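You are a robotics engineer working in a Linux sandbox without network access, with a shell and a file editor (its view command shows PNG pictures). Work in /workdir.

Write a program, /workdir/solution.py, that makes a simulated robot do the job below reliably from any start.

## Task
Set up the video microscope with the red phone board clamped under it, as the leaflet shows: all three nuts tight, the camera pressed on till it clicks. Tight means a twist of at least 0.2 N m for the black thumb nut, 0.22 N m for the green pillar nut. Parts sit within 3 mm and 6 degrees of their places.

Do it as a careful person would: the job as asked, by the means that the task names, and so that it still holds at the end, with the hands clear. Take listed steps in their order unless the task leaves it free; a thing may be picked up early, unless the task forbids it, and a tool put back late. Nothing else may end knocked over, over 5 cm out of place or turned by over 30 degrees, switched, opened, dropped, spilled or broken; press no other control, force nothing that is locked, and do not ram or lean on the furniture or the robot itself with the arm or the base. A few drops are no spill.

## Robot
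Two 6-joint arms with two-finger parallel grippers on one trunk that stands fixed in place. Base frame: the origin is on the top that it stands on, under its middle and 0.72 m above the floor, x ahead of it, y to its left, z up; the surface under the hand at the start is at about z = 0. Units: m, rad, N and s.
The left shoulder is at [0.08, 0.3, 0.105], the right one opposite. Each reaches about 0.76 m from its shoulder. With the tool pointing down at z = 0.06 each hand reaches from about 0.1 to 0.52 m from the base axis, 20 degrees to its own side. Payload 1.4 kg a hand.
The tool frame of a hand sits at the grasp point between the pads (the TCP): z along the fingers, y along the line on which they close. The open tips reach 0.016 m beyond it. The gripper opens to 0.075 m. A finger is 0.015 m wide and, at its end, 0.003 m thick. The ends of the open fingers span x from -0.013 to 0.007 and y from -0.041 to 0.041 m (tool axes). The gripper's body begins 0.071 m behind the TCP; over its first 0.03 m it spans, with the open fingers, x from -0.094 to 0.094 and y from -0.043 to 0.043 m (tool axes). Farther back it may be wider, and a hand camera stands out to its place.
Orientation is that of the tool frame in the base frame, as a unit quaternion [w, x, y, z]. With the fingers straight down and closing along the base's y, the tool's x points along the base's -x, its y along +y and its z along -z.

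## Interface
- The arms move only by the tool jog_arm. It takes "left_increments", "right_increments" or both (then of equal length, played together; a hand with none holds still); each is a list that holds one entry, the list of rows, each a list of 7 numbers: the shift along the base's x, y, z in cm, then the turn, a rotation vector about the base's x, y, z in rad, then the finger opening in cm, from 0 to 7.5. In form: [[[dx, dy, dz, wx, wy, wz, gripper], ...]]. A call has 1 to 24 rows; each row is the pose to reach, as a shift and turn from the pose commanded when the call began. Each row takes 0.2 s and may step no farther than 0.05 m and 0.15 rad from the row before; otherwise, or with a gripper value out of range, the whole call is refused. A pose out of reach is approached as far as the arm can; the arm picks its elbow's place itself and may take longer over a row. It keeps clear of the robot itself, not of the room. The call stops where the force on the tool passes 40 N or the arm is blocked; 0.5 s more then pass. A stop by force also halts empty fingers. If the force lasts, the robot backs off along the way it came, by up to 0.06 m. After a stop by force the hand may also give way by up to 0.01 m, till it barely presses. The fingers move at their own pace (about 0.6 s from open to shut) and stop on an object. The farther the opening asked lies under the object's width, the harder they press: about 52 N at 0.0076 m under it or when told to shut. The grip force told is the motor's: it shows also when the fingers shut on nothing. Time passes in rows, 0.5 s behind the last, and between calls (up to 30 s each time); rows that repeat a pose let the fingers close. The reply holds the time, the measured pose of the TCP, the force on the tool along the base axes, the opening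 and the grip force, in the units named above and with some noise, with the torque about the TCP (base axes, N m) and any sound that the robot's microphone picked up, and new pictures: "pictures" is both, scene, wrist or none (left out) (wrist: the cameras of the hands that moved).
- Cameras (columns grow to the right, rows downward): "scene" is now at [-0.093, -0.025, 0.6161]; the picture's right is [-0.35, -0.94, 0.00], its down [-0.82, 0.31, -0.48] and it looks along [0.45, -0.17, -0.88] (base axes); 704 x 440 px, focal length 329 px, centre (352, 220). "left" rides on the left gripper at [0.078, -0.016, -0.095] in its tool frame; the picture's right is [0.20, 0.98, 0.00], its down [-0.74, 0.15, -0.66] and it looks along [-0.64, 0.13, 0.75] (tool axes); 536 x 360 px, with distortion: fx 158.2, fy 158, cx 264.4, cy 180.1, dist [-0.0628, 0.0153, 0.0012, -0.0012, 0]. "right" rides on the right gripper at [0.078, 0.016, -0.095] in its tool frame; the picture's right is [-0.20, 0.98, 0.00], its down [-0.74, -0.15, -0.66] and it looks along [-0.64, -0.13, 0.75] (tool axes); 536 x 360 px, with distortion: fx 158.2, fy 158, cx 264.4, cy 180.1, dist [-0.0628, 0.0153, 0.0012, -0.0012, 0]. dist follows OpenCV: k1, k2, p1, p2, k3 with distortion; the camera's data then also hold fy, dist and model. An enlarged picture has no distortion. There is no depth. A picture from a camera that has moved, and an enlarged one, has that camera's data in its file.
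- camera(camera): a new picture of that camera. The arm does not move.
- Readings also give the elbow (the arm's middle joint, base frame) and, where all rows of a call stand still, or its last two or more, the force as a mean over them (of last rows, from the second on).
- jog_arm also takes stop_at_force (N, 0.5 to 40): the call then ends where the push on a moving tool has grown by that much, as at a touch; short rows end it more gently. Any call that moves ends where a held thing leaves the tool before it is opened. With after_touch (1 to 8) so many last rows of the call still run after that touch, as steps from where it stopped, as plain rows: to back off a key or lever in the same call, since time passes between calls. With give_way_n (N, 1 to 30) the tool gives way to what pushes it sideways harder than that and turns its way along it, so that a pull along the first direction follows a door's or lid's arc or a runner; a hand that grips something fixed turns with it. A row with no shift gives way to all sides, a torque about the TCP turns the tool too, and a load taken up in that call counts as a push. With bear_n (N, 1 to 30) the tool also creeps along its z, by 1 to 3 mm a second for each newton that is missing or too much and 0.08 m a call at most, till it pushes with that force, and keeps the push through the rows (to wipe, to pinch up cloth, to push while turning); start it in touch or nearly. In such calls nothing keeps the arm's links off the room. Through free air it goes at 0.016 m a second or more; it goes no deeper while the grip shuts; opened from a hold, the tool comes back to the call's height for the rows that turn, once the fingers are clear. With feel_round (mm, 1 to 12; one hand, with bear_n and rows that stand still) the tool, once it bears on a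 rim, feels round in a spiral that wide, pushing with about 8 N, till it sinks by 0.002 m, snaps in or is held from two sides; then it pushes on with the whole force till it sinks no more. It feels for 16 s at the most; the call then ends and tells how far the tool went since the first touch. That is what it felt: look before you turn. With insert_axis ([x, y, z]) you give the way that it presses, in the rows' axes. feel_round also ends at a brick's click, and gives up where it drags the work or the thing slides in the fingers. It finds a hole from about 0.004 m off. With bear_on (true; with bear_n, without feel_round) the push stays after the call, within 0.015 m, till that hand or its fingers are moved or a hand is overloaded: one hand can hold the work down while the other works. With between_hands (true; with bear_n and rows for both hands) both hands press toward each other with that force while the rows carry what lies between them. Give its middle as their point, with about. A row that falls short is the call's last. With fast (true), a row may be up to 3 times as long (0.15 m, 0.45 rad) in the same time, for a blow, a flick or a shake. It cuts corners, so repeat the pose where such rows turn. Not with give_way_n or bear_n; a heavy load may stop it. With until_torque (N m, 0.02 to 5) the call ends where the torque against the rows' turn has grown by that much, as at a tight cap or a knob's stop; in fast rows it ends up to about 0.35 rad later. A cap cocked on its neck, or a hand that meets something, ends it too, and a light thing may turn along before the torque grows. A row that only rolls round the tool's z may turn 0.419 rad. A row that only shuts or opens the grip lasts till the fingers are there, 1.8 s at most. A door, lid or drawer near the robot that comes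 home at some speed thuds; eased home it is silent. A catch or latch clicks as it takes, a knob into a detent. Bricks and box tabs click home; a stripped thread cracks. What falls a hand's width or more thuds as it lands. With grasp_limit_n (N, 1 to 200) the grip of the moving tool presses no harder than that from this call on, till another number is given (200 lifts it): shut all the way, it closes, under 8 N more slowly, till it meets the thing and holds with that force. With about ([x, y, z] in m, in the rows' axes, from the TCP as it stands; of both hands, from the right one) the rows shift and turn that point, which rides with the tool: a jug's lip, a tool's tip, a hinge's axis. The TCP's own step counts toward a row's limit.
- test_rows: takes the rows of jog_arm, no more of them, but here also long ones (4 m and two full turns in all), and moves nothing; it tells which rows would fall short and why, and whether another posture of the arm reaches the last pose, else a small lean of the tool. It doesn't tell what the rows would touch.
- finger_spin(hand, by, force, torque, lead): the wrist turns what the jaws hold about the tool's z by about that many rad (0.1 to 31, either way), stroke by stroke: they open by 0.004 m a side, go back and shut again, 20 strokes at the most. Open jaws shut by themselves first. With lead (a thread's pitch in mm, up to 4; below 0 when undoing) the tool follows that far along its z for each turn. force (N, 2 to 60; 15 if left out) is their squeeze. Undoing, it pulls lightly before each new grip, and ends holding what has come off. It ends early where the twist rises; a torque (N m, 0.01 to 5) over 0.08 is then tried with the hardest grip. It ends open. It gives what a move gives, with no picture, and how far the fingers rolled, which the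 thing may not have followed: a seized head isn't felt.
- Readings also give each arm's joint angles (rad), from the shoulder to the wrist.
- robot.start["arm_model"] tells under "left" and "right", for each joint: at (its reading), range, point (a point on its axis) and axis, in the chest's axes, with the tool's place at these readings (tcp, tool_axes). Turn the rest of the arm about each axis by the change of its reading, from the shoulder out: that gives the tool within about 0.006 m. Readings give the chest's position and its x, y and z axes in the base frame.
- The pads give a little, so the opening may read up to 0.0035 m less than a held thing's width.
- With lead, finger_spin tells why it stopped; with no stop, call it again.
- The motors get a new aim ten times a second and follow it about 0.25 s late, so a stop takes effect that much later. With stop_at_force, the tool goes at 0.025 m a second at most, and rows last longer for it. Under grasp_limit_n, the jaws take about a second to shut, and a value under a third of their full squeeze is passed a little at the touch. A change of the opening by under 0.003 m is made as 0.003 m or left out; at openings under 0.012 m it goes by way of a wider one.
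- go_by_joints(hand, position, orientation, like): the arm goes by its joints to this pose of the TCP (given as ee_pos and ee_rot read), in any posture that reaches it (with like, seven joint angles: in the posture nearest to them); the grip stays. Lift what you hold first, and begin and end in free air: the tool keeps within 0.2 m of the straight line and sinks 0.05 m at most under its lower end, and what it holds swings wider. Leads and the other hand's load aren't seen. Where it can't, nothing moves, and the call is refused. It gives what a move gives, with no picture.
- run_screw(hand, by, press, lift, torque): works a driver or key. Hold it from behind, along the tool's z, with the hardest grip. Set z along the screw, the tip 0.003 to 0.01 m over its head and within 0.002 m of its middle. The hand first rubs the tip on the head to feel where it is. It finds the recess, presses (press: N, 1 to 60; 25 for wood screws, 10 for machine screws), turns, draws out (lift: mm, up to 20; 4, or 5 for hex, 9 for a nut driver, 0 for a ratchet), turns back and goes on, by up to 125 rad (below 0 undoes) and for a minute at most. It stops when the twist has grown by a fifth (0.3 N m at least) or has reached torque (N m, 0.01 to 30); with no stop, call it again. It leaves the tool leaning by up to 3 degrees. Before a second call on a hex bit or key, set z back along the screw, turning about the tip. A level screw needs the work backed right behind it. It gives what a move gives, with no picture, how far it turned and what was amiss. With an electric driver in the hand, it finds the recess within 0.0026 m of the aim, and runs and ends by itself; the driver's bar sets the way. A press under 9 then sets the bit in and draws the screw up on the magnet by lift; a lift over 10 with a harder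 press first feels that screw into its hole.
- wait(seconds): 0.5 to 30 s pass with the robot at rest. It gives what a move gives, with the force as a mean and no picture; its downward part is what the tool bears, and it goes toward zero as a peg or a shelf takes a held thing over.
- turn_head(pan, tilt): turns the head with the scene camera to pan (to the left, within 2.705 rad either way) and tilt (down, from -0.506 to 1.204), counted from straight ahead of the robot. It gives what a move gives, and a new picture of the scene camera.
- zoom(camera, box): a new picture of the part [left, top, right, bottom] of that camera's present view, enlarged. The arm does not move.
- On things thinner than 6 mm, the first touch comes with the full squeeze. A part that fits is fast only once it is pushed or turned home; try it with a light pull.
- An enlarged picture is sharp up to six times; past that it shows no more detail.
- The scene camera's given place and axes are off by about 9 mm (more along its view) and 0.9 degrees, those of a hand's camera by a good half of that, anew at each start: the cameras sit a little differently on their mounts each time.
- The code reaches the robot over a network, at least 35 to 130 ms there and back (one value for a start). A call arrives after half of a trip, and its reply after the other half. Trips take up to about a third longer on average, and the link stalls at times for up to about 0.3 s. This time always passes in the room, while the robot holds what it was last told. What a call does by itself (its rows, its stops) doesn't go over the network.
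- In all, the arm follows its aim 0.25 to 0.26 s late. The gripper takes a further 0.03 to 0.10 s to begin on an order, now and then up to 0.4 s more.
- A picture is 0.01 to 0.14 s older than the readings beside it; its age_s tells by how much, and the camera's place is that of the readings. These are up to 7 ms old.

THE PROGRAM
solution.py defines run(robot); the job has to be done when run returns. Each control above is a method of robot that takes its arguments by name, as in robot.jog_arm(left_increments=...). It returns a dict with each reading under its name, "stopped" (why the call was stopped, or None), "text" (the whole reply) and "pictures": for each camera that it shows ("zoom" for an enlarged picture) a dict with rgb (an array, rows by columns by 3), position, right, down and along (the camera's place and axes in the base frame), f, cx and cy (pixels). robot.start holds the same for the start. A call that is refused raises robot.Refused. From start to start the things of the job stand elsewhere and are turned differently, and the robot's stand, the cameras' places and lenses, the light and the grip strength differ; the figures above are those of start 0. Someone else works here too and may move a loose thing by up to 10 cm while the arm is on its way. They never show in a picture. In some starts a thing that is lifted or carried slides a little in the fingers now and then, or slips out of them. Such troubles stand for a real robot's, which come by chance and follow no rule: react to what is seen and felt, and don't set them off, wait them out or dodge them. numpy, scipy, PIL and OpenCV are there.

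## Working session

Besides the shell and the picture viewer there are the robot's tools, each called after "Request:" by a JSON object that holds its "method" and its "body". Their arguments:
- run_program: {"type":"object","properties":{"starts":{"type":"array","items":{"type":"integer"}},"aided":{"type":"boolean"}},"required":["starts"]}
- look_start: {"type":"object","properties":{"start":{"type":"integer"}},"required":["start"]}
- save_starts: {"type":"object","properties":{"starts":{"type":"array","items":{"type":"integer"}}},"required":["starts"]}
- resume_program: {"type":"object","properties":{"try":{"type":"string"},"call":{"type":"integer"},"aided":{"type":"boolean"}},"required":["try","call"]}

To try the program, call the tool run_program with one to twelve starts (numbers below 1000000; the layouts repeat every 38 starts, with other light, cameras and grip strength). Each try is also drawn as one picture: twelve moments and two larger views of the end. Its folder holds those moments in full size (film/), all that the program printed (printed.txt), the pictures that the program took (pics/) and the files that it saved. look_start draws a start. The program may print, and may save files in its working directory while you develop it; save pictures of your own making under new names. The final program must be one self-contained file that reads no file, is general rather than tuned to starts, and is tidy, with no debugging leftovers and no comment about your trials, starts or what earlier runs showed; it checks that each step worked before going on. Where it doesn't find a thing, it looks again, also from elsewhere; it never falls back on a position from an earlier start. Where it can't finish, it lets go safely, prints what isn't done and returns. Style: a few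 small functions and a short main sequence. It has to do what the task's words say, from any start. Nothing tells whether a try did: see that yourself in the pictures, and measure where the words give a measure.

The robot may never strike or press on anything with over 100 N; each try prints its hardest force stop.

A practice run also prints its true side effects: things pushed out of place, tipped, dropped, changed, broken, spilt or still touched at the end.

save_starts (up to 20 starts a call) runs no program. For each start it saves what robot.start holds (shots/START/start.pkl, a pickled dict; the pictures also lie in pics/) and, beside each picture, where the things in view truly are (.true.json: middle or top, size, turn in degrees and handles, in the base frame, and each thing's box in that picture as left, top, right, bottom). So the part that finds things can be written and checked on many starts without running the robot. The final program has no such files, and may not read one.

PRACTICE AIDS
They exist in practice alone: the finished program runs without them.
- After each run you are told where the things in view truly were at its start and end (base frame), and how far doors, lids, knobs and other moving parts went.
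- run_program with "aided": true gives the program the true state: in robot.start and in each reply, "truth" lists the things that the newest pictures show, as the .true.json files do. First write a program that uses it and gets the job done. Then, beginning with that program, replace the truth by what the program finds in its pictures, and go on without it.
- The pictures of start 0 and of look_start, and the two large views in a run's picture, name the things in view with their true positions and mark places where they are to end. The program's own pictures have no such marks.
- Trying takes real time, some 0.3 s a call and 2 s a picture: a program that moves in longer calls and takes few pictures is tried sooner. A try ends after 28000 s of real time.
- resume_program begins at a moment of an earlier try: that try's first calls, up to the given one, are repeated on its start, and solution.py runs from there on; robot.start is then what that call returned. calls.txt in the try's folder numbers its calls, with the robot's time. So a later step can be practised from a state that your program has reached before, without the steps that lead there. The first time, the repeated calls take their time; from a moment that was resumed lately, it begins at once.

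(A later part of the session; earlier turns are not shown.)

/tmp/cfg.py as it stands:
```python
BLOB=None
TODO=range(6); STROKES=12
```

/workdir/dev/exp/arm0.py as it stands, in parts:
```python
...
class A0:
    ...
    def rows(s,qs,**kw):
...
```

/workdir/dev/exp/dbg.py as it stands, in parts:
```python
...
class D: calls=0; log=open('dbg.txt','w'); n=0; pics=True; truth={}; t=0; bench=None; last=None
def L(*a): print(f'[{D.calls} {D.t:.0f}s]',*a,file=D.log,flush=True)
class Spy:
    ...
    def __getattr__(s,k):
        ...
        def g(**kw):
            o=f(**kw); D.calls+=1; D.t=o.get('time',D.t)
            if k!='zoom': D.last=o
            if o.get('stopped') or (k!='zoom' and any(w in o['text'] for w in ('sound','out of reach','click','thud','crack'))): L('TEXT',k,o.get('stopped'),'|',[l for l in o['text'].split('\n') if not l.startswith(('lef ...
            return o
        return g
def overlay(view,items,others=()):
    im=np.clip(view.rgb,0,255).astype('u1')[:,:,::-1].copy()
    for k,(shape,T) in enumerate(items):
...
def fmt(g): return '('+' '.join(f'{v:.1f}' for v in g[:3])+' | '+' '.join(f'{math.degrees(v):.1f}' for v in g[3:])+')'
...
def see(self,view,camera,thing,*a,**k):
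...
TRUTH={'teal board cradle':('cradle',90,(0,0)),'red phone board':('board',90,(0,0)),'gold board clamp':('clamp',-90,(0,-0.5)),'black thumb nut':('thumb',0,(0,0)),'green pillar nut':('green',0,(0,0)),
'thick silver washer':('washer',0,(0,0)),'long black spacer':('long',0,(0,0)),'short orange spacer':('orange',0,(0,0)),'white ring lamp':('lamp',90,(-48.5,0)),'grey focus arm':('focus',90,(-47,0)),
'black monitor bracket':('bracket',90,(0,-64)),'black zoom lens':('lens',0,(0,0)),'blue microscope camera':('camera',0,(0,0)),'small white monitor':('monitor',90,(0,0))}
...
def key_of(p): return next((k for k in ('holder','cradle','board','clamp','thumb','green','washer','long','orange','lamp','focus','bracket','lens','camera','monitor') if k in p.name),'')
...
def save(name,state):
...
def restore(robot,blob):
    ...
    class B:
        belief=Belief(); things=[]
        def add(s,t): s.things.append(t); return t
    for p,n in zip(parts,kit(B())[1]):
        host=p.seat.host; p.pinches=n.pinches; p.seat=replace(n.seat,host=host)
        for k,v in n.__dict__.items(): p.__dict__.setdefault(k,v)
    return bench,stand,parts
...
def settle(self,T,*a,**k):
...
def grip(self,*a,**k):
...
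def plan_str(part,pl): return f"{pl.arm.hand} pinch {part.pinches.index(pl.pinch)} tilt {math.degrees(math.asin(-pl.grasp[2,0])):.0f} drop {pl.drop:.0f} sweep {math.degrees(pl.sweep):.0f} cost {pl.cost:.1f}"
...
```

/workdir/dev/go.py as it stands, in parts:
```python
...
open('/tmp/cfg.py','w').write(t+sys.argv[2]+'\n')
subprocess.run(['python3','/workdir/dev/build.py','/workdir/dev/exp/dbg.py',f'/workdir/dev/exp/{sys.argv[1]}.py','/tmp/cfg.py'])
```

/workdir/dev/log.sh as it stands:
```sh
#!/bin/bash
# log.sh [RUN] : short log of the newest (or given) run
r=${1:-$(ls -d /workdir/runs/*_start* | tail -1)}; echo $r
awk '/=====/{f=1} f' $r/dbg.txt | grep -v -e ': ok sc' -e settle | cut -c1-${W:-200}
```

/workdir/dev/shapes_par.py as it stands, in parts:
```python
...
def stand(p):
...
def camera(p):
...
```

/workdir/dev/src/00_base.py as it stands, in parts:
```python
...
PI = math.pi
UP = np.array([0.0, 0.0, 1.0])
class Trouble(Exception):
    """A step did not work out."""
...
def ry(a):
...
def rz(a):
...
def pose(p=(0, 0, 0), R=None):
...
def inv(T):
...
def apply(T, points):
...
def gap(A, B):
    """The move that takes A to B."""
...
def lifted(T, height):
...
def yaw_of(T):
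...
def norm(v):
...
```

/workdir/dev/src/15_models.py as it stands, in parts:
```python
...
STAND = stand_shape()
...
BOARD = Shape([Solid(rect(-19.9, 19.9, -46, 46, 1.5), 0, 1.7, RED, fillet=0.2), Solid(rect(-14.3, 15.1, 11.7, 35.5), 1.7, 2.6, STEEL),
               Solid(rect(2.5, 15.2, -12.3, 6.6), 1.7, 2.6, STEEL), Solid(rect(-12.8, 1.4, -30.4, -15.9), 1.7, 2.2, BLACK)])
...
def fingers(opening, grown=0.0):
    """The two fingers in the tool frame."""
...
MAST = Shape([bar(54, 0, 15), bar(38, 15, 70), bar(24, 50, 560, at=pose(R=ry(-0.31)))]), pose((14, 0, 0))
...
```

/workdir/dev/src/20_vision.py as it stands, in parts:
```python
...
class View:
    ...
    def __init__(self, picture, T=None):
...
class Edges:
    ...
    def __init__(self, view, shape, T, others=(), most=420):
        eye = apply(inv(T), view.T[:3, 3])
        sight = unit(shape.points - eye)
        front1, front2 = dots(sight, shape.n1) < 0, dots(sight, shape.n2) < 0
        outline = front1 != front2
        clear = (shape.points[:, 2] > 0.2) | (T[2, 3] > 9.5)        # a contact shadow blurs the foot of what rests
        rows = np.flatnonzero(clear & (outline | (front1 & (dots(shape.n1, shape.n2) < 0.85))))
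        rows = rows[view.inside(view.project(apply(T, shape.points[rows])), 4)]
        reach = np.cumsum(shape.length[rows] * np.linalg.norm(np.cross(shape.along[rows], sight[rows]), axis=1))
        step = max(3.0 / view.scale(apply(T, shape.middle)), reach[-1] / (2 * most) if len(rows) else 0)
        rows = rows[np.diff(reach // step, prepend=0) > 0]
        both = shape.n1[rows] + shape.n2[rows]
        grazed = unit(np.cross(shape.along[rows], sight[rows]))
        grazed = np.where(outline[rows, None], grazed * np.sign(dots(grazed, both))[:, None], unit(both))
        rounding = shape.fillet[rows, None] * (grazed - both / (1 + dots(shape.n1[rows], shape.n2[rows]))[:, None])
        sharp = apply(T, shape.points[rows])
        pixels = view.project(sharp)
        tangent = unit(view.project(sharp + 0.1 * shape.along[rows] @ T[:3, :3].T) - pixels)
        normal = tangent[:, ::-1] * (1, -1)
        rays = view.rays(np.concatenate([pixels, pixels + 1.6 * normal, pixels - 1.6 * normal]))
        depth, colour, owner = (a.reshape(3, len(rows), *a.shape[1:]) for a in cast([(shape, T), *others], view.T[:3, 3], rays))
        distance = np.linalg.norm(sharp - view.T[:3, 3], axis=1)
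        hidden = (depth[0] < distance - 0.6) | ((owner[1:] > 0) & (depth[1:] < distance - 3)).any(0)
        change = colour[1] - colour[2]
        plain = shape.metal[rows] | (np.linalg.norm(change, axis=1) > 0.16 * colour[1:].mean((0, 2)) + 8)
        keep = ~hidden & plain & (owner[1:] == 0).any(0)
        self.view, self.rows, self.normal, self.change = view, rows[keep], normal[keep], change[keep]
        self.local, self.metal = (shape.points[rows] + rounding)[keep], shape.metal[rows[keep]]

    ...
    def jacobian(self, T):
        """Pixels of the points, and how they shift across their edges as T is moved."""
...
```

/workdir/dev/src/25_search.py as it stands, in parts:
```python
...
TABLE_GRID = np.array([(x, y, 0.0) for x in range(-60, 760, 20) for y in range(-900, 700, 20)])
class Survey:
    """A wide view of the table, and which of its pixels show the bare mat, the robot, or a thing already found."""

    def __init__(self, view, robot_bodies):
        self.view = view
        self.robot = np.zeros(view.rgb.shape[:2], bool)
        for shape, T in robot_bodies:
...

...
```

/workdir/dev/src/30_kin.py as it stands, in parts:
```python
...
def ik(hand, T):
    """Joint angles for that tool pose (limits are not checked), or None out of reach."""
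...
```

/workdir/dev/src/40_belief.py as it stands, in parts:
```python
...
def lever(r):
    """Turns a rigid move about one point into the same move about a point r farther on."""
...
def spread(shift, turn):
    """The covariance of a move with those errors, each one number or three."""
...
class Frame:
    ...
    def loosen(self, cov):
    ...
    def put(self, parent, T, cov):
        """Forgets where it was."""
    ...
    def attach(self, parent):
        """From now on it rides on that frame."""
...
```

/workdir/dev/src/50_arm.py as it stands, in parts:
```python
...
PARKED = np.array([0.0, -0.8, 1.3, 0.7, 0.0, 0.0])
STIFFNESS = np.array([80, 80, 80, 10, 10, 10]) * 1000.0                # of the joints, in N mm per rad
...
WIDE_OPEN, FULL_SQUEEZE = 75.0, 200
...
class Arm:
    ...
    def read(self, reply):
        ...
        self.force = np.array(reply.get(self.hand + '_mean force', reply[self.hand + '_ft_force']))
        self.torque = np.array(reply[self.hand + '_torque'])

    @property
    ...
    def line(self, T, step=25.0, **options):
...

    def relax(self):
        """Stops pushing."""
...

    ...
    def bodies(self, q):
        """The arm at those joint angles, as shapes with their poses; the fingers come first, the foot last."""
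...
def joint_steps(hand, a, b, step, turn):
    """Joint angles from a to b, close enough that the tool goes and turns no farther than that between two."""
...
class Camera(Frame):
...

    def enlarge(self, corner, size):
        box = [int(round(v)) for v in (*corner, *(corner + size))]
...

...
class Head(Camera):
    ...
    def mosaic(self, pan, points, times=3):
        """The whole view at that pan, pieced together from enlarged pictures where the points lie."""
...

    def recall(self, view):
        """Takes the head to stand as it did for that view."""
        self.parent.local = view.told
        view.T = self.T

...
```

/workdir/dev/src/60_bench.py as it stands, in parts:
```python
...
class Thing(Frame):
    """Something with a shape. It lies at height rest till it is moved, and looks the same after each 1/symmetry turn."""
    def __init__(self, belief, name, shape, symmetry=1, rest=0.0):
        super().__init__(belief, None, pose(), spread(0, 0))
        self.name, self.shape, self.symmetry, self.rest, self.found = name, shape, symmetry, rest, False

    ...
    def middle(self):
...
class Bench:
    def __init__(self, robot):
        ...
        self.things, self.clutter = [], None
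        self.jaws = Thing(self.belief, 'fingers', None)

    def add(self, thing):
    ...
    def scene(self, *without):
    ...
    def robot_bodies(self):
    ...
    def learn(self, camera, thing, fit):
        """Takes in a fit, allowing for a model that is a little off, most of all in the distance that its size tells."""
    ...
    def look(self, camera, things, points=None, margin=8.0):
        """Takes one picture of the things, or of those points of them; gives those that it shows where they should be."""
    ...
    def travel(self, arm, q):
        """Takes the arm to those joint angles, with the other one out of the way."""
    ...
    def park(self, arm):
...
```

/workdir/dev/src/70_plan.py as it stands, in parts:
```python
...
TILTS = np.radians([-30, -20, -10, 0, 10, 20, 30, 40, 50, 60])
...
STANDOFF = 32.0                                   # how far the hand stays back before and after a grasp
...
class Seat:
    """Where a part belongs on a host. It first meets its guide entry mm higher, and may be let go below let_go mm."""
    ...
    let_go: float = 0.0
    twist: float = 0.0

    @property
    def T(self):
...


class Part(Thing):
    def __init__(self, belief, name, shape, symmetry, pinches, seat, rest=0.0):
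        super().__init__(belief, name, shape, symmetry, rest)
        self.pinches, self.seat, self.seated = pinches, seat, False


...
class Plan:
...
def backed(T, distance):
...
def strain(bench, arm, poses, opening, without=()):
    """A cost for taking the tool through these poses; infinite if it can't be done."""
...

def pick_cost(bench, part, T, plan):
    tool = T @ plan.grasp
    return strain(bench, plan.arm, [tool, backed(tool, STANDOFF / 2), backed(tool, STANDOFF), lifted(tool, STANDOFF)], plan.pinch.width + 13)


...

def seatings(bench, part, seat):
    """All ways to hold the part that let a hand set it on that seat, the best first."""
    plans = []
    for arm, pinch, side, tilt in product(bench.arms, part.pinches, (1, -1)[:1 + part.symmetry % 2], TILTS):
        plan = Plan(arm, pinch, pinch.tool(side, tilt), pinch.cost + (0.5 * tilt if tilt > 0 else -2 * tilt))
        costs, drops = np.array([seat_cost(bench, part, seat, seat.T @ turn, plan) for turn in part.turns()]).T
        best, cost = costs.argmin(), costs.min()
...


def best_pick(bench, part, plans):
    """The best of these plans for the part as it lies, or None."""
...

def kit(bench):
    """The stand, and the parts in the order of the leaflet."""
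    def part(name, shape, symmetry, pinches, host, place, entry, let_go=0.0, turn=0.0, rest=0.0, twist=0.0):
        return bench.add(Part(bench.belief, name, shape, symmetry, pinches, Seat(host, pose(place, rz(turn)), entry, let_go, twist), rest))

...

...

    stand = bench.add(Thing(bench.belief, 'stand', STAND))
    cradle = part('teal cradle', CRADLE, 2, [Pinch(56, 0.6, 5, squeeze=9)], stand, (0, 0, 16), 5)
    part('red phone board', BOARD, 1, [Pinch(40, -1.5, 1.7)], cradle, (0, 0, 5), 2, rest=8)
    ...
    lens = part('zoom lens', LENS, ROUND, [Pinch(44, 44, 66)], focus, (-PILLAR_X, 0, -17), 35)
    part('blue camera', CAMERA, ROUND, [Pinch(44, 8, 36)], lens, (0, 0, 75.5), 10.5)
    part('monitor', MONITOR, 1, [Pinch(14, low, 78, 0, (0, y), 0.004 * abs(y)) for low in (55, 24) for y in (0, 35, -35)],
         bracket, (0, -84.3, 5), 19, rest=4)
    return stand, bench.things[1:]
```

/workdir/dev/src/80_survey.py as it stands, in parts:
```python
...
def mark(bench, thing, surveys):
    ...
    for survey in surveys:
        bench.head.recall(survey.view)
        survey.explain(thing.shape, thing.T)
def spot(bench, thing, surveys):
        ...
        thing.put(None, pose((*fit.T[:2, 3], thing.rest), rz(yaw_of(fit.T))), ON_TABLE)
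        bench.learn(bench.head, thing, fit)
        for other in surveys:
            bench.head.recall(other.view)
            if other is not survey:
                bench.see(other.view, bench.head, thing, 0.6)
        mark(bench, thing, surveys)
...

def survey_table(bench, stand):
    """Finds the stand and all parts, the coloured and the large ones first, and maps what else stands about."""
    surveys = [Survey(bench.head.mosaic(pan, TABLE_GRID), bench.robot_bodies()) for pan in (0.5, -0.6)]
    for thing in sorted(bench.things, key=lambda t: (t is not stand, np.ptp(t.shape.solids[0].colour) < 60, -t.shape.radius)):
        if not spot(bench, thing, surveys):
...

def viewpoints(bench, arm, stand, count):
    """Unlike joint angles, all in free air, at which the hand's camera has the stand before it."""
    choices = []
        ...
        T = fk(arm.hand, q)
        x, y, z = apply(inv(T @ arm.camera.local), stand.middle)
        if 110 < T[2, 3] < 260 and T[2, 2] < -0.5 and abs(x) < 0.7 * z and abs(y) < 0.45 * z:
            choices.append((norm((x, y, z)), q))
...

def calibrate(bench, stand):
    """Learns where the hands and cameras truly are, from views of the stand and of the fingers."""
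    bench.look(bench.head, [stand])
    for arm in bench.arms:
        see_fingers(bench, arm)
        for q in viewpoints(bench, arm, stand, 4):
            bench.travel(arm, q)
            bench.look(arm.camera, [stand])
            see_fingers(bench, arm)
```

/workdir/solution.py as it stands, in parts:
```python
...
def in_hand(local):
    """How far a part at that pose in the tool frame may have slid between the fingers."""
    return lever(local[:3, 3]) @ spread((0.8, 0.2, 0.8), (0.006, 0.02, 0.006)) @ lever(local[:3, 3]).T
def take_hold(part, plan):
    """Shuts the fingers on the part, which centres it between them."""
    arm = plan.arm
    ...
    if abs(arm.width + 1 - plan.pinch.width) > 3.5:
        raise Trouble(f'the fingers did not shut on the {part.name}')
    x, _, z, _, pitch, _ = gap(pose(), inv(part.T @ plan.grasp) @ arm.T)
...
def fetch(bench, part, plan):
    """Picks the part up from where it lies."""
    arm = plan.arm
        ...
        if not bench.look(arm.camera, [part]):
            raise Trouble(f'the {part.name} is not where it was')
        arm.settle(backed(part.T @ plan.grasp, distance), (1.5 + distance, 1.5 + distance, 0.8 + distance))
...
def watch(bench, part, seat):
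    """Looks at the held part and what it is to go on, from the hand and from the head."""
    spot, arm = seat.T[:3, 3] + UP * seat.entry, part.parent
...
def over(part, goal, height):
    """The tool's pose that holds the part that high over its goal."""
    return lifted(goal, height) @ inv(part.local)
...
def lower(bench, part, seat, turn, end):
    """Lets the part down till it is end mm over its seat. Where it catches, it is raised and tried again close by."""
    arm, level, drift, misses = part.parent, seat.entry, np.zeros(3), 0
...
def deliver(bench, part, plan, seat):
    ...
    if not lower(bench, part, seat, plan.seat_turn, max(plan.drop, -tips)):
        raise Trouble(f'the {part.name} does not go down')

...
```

View /workdir/m.png

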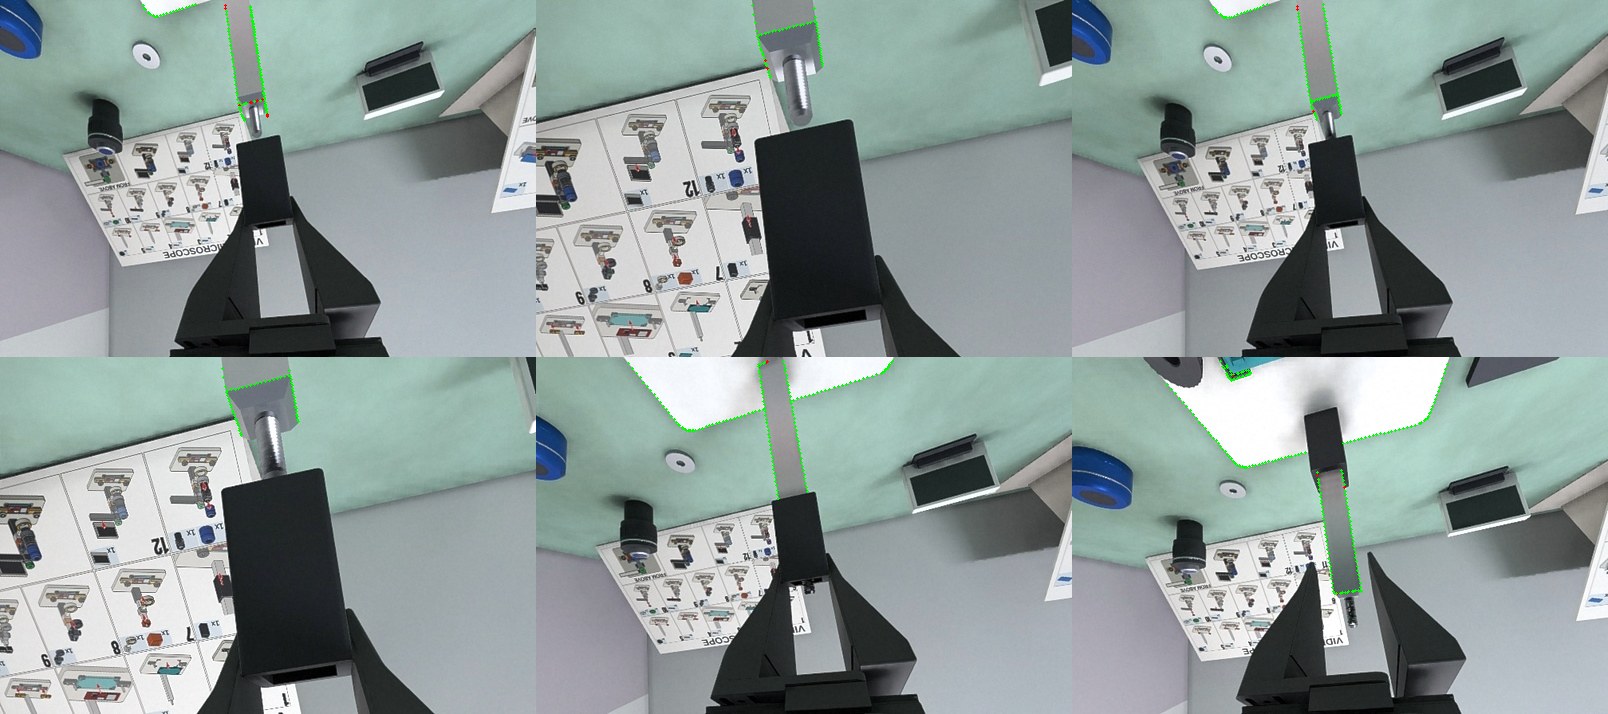

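```bash
cd /workdir && python3 - <<'E'
s=open('dev/src/20_vision.py').read()
s=s.replace("self.view, self.rows, self.normal, self.change = view, rows[keep], normal[keep], change[keep]","self.view, self.rows, self.normal, self.change = view, rows[keep], normal[keep], change[keep]")
s=open('dev/src/50_arm.py').read()
s=s.replace("        self.torque = np.array(reply[self.hand + '_torque'])\n","        self.torque, self.report = np.array(reply[self.hand + '_torque']), reply.get('text', '')\n")
s=s.replace('''    def relax(self):''','''    def pushing(self, T, point, force):
        """The joint angles to aim at, for the tool to stand at T and push that point straight down with that force."""
        q = ik(self.hand, T)
        return q - force * (lever(point - T[:3, 3]) @ jacobian(self.hand, q))[2] / STIFFNESS

    def relax(self):''')
s=s.replace('''    def enlarge(self, corner, size):''','''    def recall(self, view):
        view.T = self.T

    def enlarge(self, corner, size):''')
open('dev/src/50_arm.py','w').write(s)

s=open('dev/src/25_search.py').read()
s=s.replace('''    def __init__(self, view, robot_bodies):
        self.view = view
''','''    def __init__(self, camera, view, robot_bodies):
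        self.camera, self.view = camera, view
''')
open('dev/src/25_search.py','w').write(s)

s=open('dev/src/80_survey.py').read()
s=s.replace("bench.head.recall(survey.view)","survey.camera.recall(survey.view)").replace("bench.head.recall(other.view)","other.camera.recall(other.view)")
s=s.replace("bench.learn(bench.head, thing, fit)","bench.learn(survey.camera, thing, fit)").replace("bench.see(other.view, bench.head, thing, 0.6)","bench.see(other.view, other.camera, thing, 0.6)")
s=s.replace("Survey(bench.head.mosaic(pan, TABLE_GRID), bench.robot_bodies())","Survey(bench.head, bench.head.mosaic(pan, TABLE_GRID), bench.robot_bodies())")
s+='''

def wide_views(bench, place):
    """Ever more views of the table, the first of the surroundings of that place."""
    head, way = bench.head, place - bench.head.T[:3, 3]
    for arm in bench.arms:
        bench.park(arm)
    near = TABLE_GRID[np.linalg.norm(TABLE_GRID - place, axis=1) < 170]
    for pan, points in ((math.atan2(way[1], way[0]), near), (0.7, TABLE_GRID), (-0.8, TABLE_GRID)):
        yield Survey(head, head.mosaic(pan, points), bench.robot_bodies())


def find_again(bench, thing):
    thing.found = False
    for survey in wide_views(bench, thing.middle):
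        for other in bench.things:
            if other.found:
                mark(bench, other, [survey])
        if spot(bench, thing, [survey]):
            return
    raise Trouble(f'the {thing.name} is not to be found')
'''
open('dev/src/80_survey.py','w').write(s)

s=open('dev/src/70_plan.py').read()
a=s.index('def kit(bench):')
s=s[:a]+'''def free_spots(bench, part):
    """Poses for the part on open table, the handiest first."""
    grid = np.array([(x, y, 10.0) for x in range(140, 520, 20) for y in range(-420, 421, 20)])
    room = bench.clutter.distance(grid)
    for shape, T in bench.scene(part) + [arm.bodies(PARKED)[-1] for arm in bench.arms] + [MAST]:
        room = np.minimum(room, shape.distance(apply(inv(T), grid)))
    room -= norm((part.shape.hi - part.shape.lo)[:2]) / 2
    merit, places = np.minimum(room, 45) - 0.06 * np.linalg.norm(grid - (280, 0, 0), axis=1), []
    for k in np.argsort(-merit):
        if room[k] > 10 and all(norm(grid[k] - place) > 70 for place in places):
            places.append(grid[k])
    turns = np.arange(0, 2 * PI / part.symmetry - 0.01, PI / 6)
    return [pose((x, y, 0), rz(turn)) @ pose(-part.shape.middle * (1, 1, 0)) for x, y, _ in places[:14] for turn in turns]


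def setting_down(bench, part, T, plans):
    """The best of these plans for setting the part down at T."""
    return min((replace(plan, cost=plan.cost + pick_cost(bench, part, T @ turn, plan, [part]), seat_turn=turn)
                for plan in plans for turn in part.turns()[::max(part.symmetry // 8, 1)]), key=lambda plan: plan.cost)


def stopover(bench, part, plans, most):
    """A plan and a place on the table from which one of these plans can take the part on, all for less than most."""
    firsts = [best_pick(bench, part, [plan]) for plan in grasps(bench, part, TILTS[3:8:2])]
    firsts, best = sorted(filter(None, firsts), key=lambda plan: plan.cost)[:6], None
    plans = [plan for arm in bench.arms for plan in [p for p in plans if p.arm is arm][:3]]
    for T in free_spots(bench, part) if firsts else ():
        onward = setting_down(bench, part, T, plans).cost
        if onward < most:
            first = setting_down(bench, part, T, firsts)
            if onward + first.cost / 4 < most:
                most, best = onward + first.cost / 4, (first, Seat(None, T, 0))
    return best


def choose(bench, part):
    """How to take the part and where to: to its seat or, if it lies badly for that, to a better place first."""
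    plans = seatings(bench, part, part.seat)
    if not plans:
        raise Trouble(f'no hand can reach the place of the {part.name}')
    direct = best_pick(bench, part, plans)
    cost = direct.cost if direct else np.inf
    detour = stopover(bench, part, plans, cost - 1.2) if cost > plans[0].cost + 1.6 and part.shape is not BOARD else None
    if not (direct or detour):
        raise Trouble(f'no hand can take the {part.name} as it lies')
    return detour or (direct, part.seat)


'''+s[a:]
s=s.replace('''def pick_cost(bench, part, T, plan):
    tool = T @ plan.grasp
    return strain(bench, plan.arm, [tool, backed(tool, STANDOFF / 2), backed(tool, STANDOFF), lifted(tool, STANDOFF)], plan.pinch.width + 13)
''','''def pick_cost(bench, part, T, plan, without=()):
    tool = T @ plan.grasp
    poses = [tool, backed(tool, STANDOFF / 2), backed(tool, STANDOFF), lifted(tool, STANDOFF)]
    return strain(bench, plan.arm, poses, plan.pinch.width + 13, without)
''')
s=s.replace('''def seatings(bench, part, seat):
    """All ways to hold the part that let a hand set it on that seat, the best first."""
    plans = []
    for arm, pinch, side, tilt in product(bench.arms, part.pinches, (1, -1)[:1 + part.symmetry % 2], TILTS):
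        plan = Plan(arm, pinch, pinch.tool(side, tilt), pinch.cost + (0.5 * tilt if tilt > 0 else -2 * tilt))
''','''def grasps(bench, part, tilts):
    return [Plan(arm, pinch, pinch.tool(side, tilt), pinch.cost + (0.5 * tilt if tilt > 0 else -2 * tilt))
            for arm, pinch, side, tilt in product(bench.arms, part.pinches, (1, -1)[:1 + part.symmetry % 2], tilts)]


def seatings(bench, part, seat):
    """All ways to hold the part that let a hand set it on that seat, the best first."""
    plans = []
    for plan in grasps(bench, part, TILTS):
''')
s=s.replace("    twist: float = 0.0\n","    twist: float = 0.0\n    click: bool = False\n")
s=s.replace("turn=0.0, rest=0.0, twist=0.0):\n        return bench.add(Part(bench.belief, name, shape, symmetry, pinches, Seat(host, pose(place, rz(turn)), entry, let_go, twist), rest))",
 "turn=0.0, rest=0.0, **fastening):\n        seat = Seat(host, pose(place, rz(turn)), entry, let_go, **fastening)\n        return bench.add(Part(bench.belief, name, shape, symmetry, pinches, seat, rest))")
s=s.replace("lens, (0, 0, 75.5), 10.5)","lens, (0, 0, 75.5), 10.5, click=True)")
open('dev/src/70_plan.py','w').write(s)
E
cat > dev/src/85_skills.py <<'E'


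# ---------------------------------------------------------------- picking and placing

THREAD = 6.5                                      # how high over its seat a nut meets the thread
TAPS = 24                                         # how often a part that catches is tried again


def in_hand(local):
    """How far a part at that pose in the tool frame may have slid between the fingers."""
    return lever(local[:3, 3]) @ spread((0.8, 0.2, 0.8), (0.006, 0.02, 0.006)) @ lever(local[:3, 3]).T


def take_hold(part, plan):
    """Shuts the fingers on the part, which centres it between them."""
    arm = plan.arm
    arm.grip(0, plan.pinch.squeeze)
    if abs(arm.width + 1.5 - plan.pinch.width) > 3.5:
        raise Trouble(f'the fingers did not shut on the {part.name}')
    x, _, z, _, pitch, _ = gap(pose(), inv(part.T @ plan.grasp) @ arm.T)
    local = inv(plan.grasp @ pose((x, 0, z), ry(pitch)))
    part.put(arm, arm.T @ local, in_hand(local))
    arm.held = part


def fetch(bench, part, plan):
    """Picks the part up from where it lies."""
    arm = plan.arm
    part.local = part.local @ plan.pick_turn
    arm.opening = min(plan.pinch.width + 13, WIDE_OPEN)
    bench.travel(arm, ik(arm.hand, backed(part.T @ plan.grasp, STANDOFF)))
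    for distance in (14, 0):
        part.loosen(spread((1, 1, 0), (0, 0, 0.02)))
        if not bench.look(arm.camera, [part]):
            raise Trouble(f'the {part.name} is not where it was')
        arm.settle(backed(part.T @ plan.grasp, distance), np.array([1.5, 1.5, 0.8]) + distance)
    take_hold(part, plan)
    rise = part.seat.entry + 14 - gap(part.seat.T, part.T)[2] if norm(gap(part.seat.T, part.T)[:2]) < 8 else 0
    arm.line(lifted(arm.aimed, max(rise, STANDOFF)), 8.0)
    bench.look(arm.camera, [part])


def watch(bench, part, seat):
    """Looks at the held part and what it is to go on, from the hand and from the head."""
    spot, arm = seat.T[:3, 3] + UP * seat.entry, part.parent
    marks = [t for t in bench.things if t is bench.stand or t.seated and t.shape.distance(apply(inv(t.T), spot[None]))[0] < 45]
    bench.look(arm.camera, marks[:1])
    part.loosen(in_hand(part.local))
    near = np.r_[part.corners, spot + np.array([(x, y, -min(spot[2] - 10, 45)) for x in (-20, 20) for y in (-20, 20)])]
    return [part in bench.look(camera, [*marks, part], near) for camera in (arm.camera, bench.head)]


def over(part, goal, height):
    """The tool's pose that holds the part that high over its goal."""
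    return lifted(goal, height) @ inv(part.local)


def lower(bench, part, seat, turn, end):
    """Lets the part down till it is end mm over its seat. Where it catches, it is raised and tried again close by."""
    arm, level = part.parent, seat.entry
    for tap in range(TAPS):
        goal = pose(rz(2.4 * tap)[:, 0] * 0.27 * math.sqrt(tap)) @ seat.T @ turn
        arm.settle(over(part, goal, level + 4), (1.2, 1.2, 2.5))
        aim = level - 6
        while True:
            arm.line(over(part, goal, max(aim, end - 4)), 2.5)
            height = gap(goal, part.T)[2]
            if height < end + min(max(0.4 * (seat.entry - end), 0.8), 2.5):
                return
            if height > aim + 3.3:
                break
            aim = height - (6 if height > level - 4 else 18)
        level = min(height + 0.5, seat.entry + 2)
        bench.look(arm.camera, [bench.stand])
    raise Trouble(f'the {part.name} does not go down')


def screw_down(arm, part, plan, goal):
    """Turns a nut clockwise, stroke by stroke, till two strokes running have ended against its twist."""
    shares = np.linspace(0, 1, int(plan.sweep / 0.13) + 2)
    arc = [ik(arm.hand, over(part, goal @ pose(R=rz(-plan.sweep * share)), THREAD / 2 + 1 - 2 * share)) for share in shares]
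    tight = 0
    for _ in range(int(2.5 * THREAD * 2 * PI / plan.sweep)):
        arm.opening = 0
        try:
            arm.send([arm.aim + arm.offset, *arc[1:]], until_torque=part.seat.twist + 0.1)
            tight = 0
        except Stopped as stop:
            tight = tight + 1 if 'torque' in str(stop) else 0
        if tight == 2:
            return
        arm.opening = plan.pinch.width + 9
        reached = np.argmin([norm(q - arm.q) for q in arc])
        arm.send([arm.q, *arc[reached::-1]])
    raise Trouble(f'the {part.name} does not come tight')


def press_on(arm, part, goal):
    """Pushes the part straight down, harder and harder, till it clicks."""
    for force in range(4, 44, 3):
        T = over(part, goal, gap(goal, part.T)[2])
        arm.send(joint_steps(arm.hand, arm.aim + arm.offset, arm.pushing(T, part.middle, force), 8.0, 0.05)[1:])
        if 'click' in arm.report:
            return
    raise Trouble(f'the {part.name} does not click')


def deliver(bench, part, plan):
    """Carries the held part to its seat, lowers it there and fastens it."""
    arm, seat = plan.arm, part.seat
    bench.travel(arm, ik(arm.hand, over(part, seat.T @ plan.seat_turn, seat.entry + 14)))
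    watch(bench, part, seat)
    arm.settle(over(part, seat.T @ plan.seat_turn, seat.entry + 5), 3)
    watch(bench, part, seat)
    tips = apply(inv(part.local), fingers(round(arm.width)).corners)[:, 2].min()
    lower(bench, part, seat, plan.seat_turn, THREAD if seat.twist or seat.click else max(plan.drop, -tips))
    if seat.twist:
        screw_down(arm, part, plan, seat.T @ plan.seat_turn)
    if seat.click:
        press_on(arm, part, seat.T @ plan.seat_turn)


def let_go(arm, opening, host=None):
    """Opens the fingers and draws them back."""
    part, arm.held = arm.held, None
    arm.relax()
    part.attach(host)
    arm.grip(opening)
    arm.line(backed(arm.aimed, STANDOFF), 8.0)


def set_down(bench, part, plan, T):
    """Carries the held part to that pose on the table and leaves it there."""
    arm = plan.arm
    bench.travel(arm, ik(arm.hand, over(part, T @ plan.seat_turn, STANDOFF)))
    part.loosen(in_hand(part.local))
    bench.look(arm.camera, [part])
    arm.line(over(part, T @ plan.seat_turn, 6), 8.0)
    arm.line(over(part, T @ plan.seat_turn, -5), 2.5)
    let_go(arm, plan.pinch.width + 8)
    part.rest = 0.0
    part.put(None, pose((*part.T[:2, 3], 0), rz(yaw_of(part.T))), spread((2, 2, 0.1), (0.001, 0.001, 0.04)))


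def check(bench, part, plan):
    """Looks whether the part that was just let go sits on its seat."""
    seat = part.seat
    goal = seat.T @ plan.seat_turn
    part.put(seat.host, lifted(goal, plan.drop / 3), spread((0.6, 0.6, 1 + plan.drop / 3), 0.015))
    seen = bench.look(plan.arm.camera, [seat.host, part]) + bench.look(bench.head, [part])
    miss = gap(seat.T @ plan.seat_turn, part.T)
    part.found = part in seen
    part.seated = part.found and norm(miss[:3]) < 2.5 and norm(miss[3:]) < 0.08
E
cat > dev/src/90_main.py <<'E'


# ---------------------------------------------------------------- the job

def recover(bench, part, plan):
    """Frees the hand after something went wrong; a part that it still holds is laid on the table."""
    arm = plan.arm
    if arm.held and arm.width > plan.pinch.width - 5:
        near = norm(gap(part.seat.T, part.T)[:2]) < 8
        arm.line(lifted(arm.T, max(part.seat.entry + 14 - gap(part.seat.T, part.T)[2], 5) if near else 5), 5.0)
        options = [(setting_down(bench, part, T, [replace(plan, cost=0.0)]), T) for T in free_spots(bench, part)]
        set_down(bench, part, *min(options, key=lambda option: option[0].cost))
    else:
        arm.held, part.found = None, False
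        part.attach(None)
        arm.grip(min(plan.pinch.width + 13, WIDE_OPEN))


def install(bench, part):
    """Brings one part to its seat, beginning anew whenever something goes wrong."""
    for _ in range(7):
        if not part.found:
            find_again(bench, part)
        plan, seat = choose(bench, part)
        try:
            fetch(bench, part, plan)
            if seat is part.seat:
                deliver(bench, part, plan)
                let_go(plan.arm, plan.pinch.width + 8, seat.host)
                check(bench, part, plan)
            else:
                set_down(bench, part, plan, seat.T)
        except Trouble as trouble:
            print(f'{trouble}; trying again')
            recover(bench, part, plan)
        if part.seated:
            return
    raise Trouble(f'the {part.name} does not stay in its place')


def run(robot):
    bench = Bench(robot)
    parts = kit(bench)
    try:
        for arm in bench.arms:
            rise(arm)
        survey_table(bench)
        calibrate(bench)
        for part in parts:
            install(bench, part)
    except (Trouble, robot.Refused) as trouble:
        print(f'Stopped: {trouble}. Not in place:', ', '.join(part.name for part in parts if not part.seated))
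    for arm in bench.arms:
        bench.park(arm)
E
python3 - <<'E'
import re
s=open('/workdir/dev/src/80_survey.py').read()
s=s.replace("def survey_table(bench, stand):","def survey_table(bench):").replace("(t is not stand,","(t is not bench.stand,")
s=s.replace("def calibrate(bench, stand):","def calibrate(bench):").replace("bench.look(bench.head, [stand])","bench.look(bench.head, [bench.stand])").replace("viewpoints(bench, arm, stand, 4)","viewpoints(bench, arm, bench.stand.middle, 4)").replace("bench.look(arm.camera, [stand])","bench.look(arm.camera, [bench.stand])")
s=s.replace("def viewpoints(bench, arm, stand, count):","def viewpoints(bench, arm, point, count):").replace("has the stand before it","has the point before it").replace("stand.middle)\n        if 110","point)\n        if 110")
open('/workdir/dev/src/80_survey.py','w').write(s)
s=open('/workdir/dev/src/70_plan.py').read()
s=s.replace('"""The stand, and the parts in the order of the leaflet."""','"""The parts in the order of the leaflet."""').replace("    stand = bench.add(Thing(bench.belief, 'stand', STAND))\n","    stand = bench.stand\n").replace("return stand, bench.things[1:]","return bench.things[1:]")
s=s.replace("self.pinches, self.seat, self.seated = pinches, seat, False","self.pinches, self.seat = pinches, seat")
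open('/workdir/dev/src/70_plan.py','w').write(s)
s=open('/workdir/dev/src/60_bench.py').read()
s=s.replace("self.name, self.shape, self.symmetry, self.rest, self.found = name, shape, symmetry, rest, False","self.name, self.shape, self.symmetry, self.rest = name, shape, symmetry, rest\n        self.found = self.seated = False")
s=s.replace("        self.jaws = Thing(self.belief, 'fingers', None)\n","        self.jaws, self.stand = Thing(self.belief, 'fingers', None), self.add(Thing(self.belief, 'stand', STAND))\n")
open('/workdir/dev/src/60_bench.py','w').write(s)

s=open('/workdir/dev/exp/dbg.py').read()
s=s.replace("""        def add(s,t): s.things.append(t); return t
    for p,n in zip(parts,kit(B())[1]):""","""        def add(s,t): s.things.append(t); return t
    b=B(); b.stand=b.add(Thing(b.belief,'stand',STAND)); bench.stand=stand
    for t in bench.things: t.__dict__.setdefault('seated',False)
    for p,n in zip(parts,kit(b)):""")
s=s.replace("            if k!='zoom': D.last=o\n","""            if k!='zoom': D.last=o
            for t in o.get('truth',[]):
                c=1000*np.array(t['centre']); old=D.truth.setdefault(t['name'],[])
                if old and min(norm(c-u) for u in old)>12 and not any(a.held and key_of(a.held)==TRUTH.get(t['name'],[0])[0] for a in (D.bench.arms if D.bench else [])): L('MOVED',t['name'],c.round(),t['foot_top_z'])
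                if not old or min(norm(c-u) for u in old)>12: old.append(c)
""")
open('/workdir/dev/exp/dbg.py','w').write(s)
E
cat > dev/exp/main1.py <<'E'
def _trace(name,method):
    f=globals()[name]
    def g(*a,**k):
        arm=next(x for x in (*a,*[getattr(y,'parent',0) for y in a]) if isinstance(x,Arm)); part=next(x for x in a if isinstance(x,Part)); _s=getattr(arm,method); n=D.calls
        def send(*b,**kk):
            try: _s(*b,**kk)
            finally:
                e=gap(part.seat.T,part.T); e[5]=0; e[3:5]=np.cross(UP,part.T[:3,2])[:2]
                if name!='screw_down' or (D.calls-n)%8<2 and arm.opening==0: L(f'    {name}: off',fmt(e),'aim',gap(arm.T,arm.aimed)[:3].round(1),'F',arm.force,'T',arm.torque if name!='lower' else '',f'w {arm.width:.1f}')
        setattr(arm,method,send)
        try: return f(*a,**k)
        finally: delattr(arm,method)
    globals()[name]=g
_trace('lower','line'); _trace('screw_down','send'); _trace('press_on','send')
_choose=choose
def choose(bench,part):
    t=time.process_time(); plan,seat=_choose(bench,part); L('=====',part.name,plan_str(part,plan),'' if seat is part.seat else f'STOPOVER {seat.T[:2,3]}',f'cpu {time.process_time()-t:.0f}'); return plan,seat
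_fetch=fetch
def fetch(bench,part,plan): _fetch(bench,part,plan); L('in hand',fmt(gap(inv(plan.grasp),part.local)))
_check=check
def check(bench,part,plan):
    _check(bench,part,plan); L('RESULT',part.name,part.seated,fmt(gap(part.seat.T@plan.seat_turn,part.T)),*[f"TRUE {(1000*np.array(t['foot_top_z'])).round()}" for t in (bench.robot.camera(camera=plan.arm.hand).get('truth',[]) if TRUE else []) if TRUTH.get(t['name'],[0])[0]==key_of(part) and norm(1000*np.array(t['centre'])[:2]-part.middle[:2])<25])
_recover=recover
def recover(bench,part,plan):
    L('TROUBLE',traceback.format_exc().strip().split('\n')[-1][-150:],'in',[f.name for f in traceback.extract_tb(sys.exc_info()[2])]); D.troubles+=1
    if D.troubles>TROUBLES: raise RuntimeError('too many troubles')
    _recover(bench,part,plan)
def print(*a): pass
D.troubles=0; TRUE=True; TROUBLES=6; TODO=range(16)
def run(robot):
    robot=Spy(robot)
    try:
        if BLOB: bench,stand,parts=restore(robot,BLOB); D.calls=CALL; D.bench=bench
        else:
            D.bench=bench=Bench(robot); parts=kit(bench); stand=bench.stand
            for a in bench.arms: rise(a)
            survey_table(bench); calibrate(bench)
        for k,part in enumerate(parts):
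            if part.seated or k not in TODO: continue
            save(str(k),(bench,stand,parts)); install(bench,part)
        save('end',(bench,stand,parts))
        for a in bench.arms: bench.park(a)
        L('DONE')
    except Exception: L('=====',traceback.format_exc()); sys.stdout.write(traceback.format_exc()[-150:])
E
python3 dev/go.py main1 'TODO=range(6,16); TAPS=8; TROUBLES=2' runs/029_start0/ck_7_586.z
```

```text
1844 lines
```

Request:
{"method": "resume_program", "body": {"try": "029_start0", "call": 586, "aided": true}}

```text
start 0: the program crashed; ended at 1054 s after 0 calls; force stops 0; side effects: none; picture: runs/030_start0/film.png
truly, at the start (base frame, m): teal board cradle middle [0.459, -0.101, 0.004], turned -153.0 degrees; red phone board middle [0.354, 0.078, 0.01], turned -87.0 degrees; gold board clamp middle [0.449, 0.059, 0.004], turned -140.0 degrees; gold board clamp middle [0.407, 0.166, 0.004], turned -5.0 degrees; long black spacer middle [0.272, 0.127, 0.028], turned 99.0 degrees; short orange spacer middle [0.06, 0.132, 0.01], turned -96.0 degrees; white ring lamp middle [0.134, -0.095, 0.011], turned 176.0 degrees; grey focus arm middle [0.205, -0.234, 0.02], turned -90.0 degrees; black zoom lens middle [0.475, -0.346, 0.043], turned -148.0 degrees; black monitor bracket middle [0.207, -0.359, 0.012], turned -4.0 degrees; thick silver washer middle [0.421, -0.223, 0.003], turned 121.0 degrees; small white monitor middle [0.532, 0.14, 0.043], turned -81.0 degrees; black thumb nut middle [0.202, 0.078, 0.008], turned -40.0 degrees; black thumb nut middle [0.11, 0.125, 0.008], turned 57.0 degrees; blue microscope camera middle [0.35, -0.321, 0.02], turned -67.0 degrees; red thumb nut middle [0.39, 0.345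, 0.008], turned -90.0 degrees
truly, at the end (base frame, m): teal board cradle middle [0.278, -0.085, 0.02], turned -91.0 degrees; red phone board middle [0.278, -0.085, 0.023], turned -91.0 degrees; gold board clamp middle [0.278, -0.019, 0.026], turned 90.0 degrees; gold board clamp middle [0.277, -0.149, 0.026], turned -90.0 degrees; long black spacer middle [0.361, -0.085, 0.044], turned 0.0 degrees; short orange spacer middle [0.06, 0.132, 0.01], turned -96.0 degrees; white ring lamp middle [0.134, -0.095, 0.011], turned 176.0 degrees; grey focus arm middle [0.205, -0.234, 0.02], turned -90.0 degrees; black zoom lens middle [0.475, -0.346, 0.043], turned -148.0 degrees; black monitor bracket middle [0.207, -0.359, 0.012], turned -4.0 degrees; thick silver washer middle [0.421, -0.223, 0.003], turned 121.0 degrees; small white monitor middle [0.532, 0.14, 0.043], turned -81.0 degrees; black thumb nut middle [0.277, -0.15, 0.042], turned 119.0 degrees; black thumb nut middle [0.278, -0.018, 0.041], turned -111.0 degrees; blue microscope camera middle [0.35, -0.321, 0.02], turned -67.0 degrees; microscope base middle [0.302, -0.084, 0.099], turned -90.0 degrees
Traceback (most recent call last):
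  File "solution.py", line 1834, in run
    save(str(k),(bench,stand,parts)); install(bench,part)
    ~~~~^^^^^^^^^^^^^^^^^^^^^^^^^^^^
  File "solution.py", line 1757, in save
    f=io.BytesIO(); P(f,2).dump(state); open(f'ck_{name}_{D.calls}.z','wb').write(zlib.compress(f.getvalue())); L('CHECKPOINT',name,D.calls)
                                                                                                                ~^^^^^^^^^^^^^^^^^^^^^^^^^^^
  File "solution.py", line 1688, in L
    def L(*a): print(f'[{D.calls} {D.t:.0f}s]',*a,file=D.log,flush=True)
               ~~~~~^^^^^^^^^^^^^^^^^^^^^^^^^^^^^^^^^^^^^^^^^^^^^^^^^^^^
TypeError: print() got an unexpected keyword argument 'file'

During handling of the above exception, another exception occurred:

Traceback (most recent call last):
  File "solution.py", line 1838, in run
    except Exception: L('=====',traceback.format_exc()); sys.stdout.write(traceback.format_exc()[-150:])
                      ~^^^^^^^^^^^^^^^^^^^^^^^^^^^^^^^^
  File "solution.py", line 1688, in L
    def L(*a): print(f'[{D.calls} {D.t:.0f}s]',*a,file=D.log,flush=True)
               ~~~~~^^^^^^^^^^^^^^^^^^^^^^^^^^^^^^^^^^^^^^^^^^^^^^^^^^^^
TypeError: print() got an unexpected keyword argument 'file'
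```

```bash
cd /workdir && dev/log.sh | cut -d' ' -f1,3- | grep -v -e CHECKP -e 'grip (' | cut -c1-150
```

```text
/workdir/runs/030_start0
```

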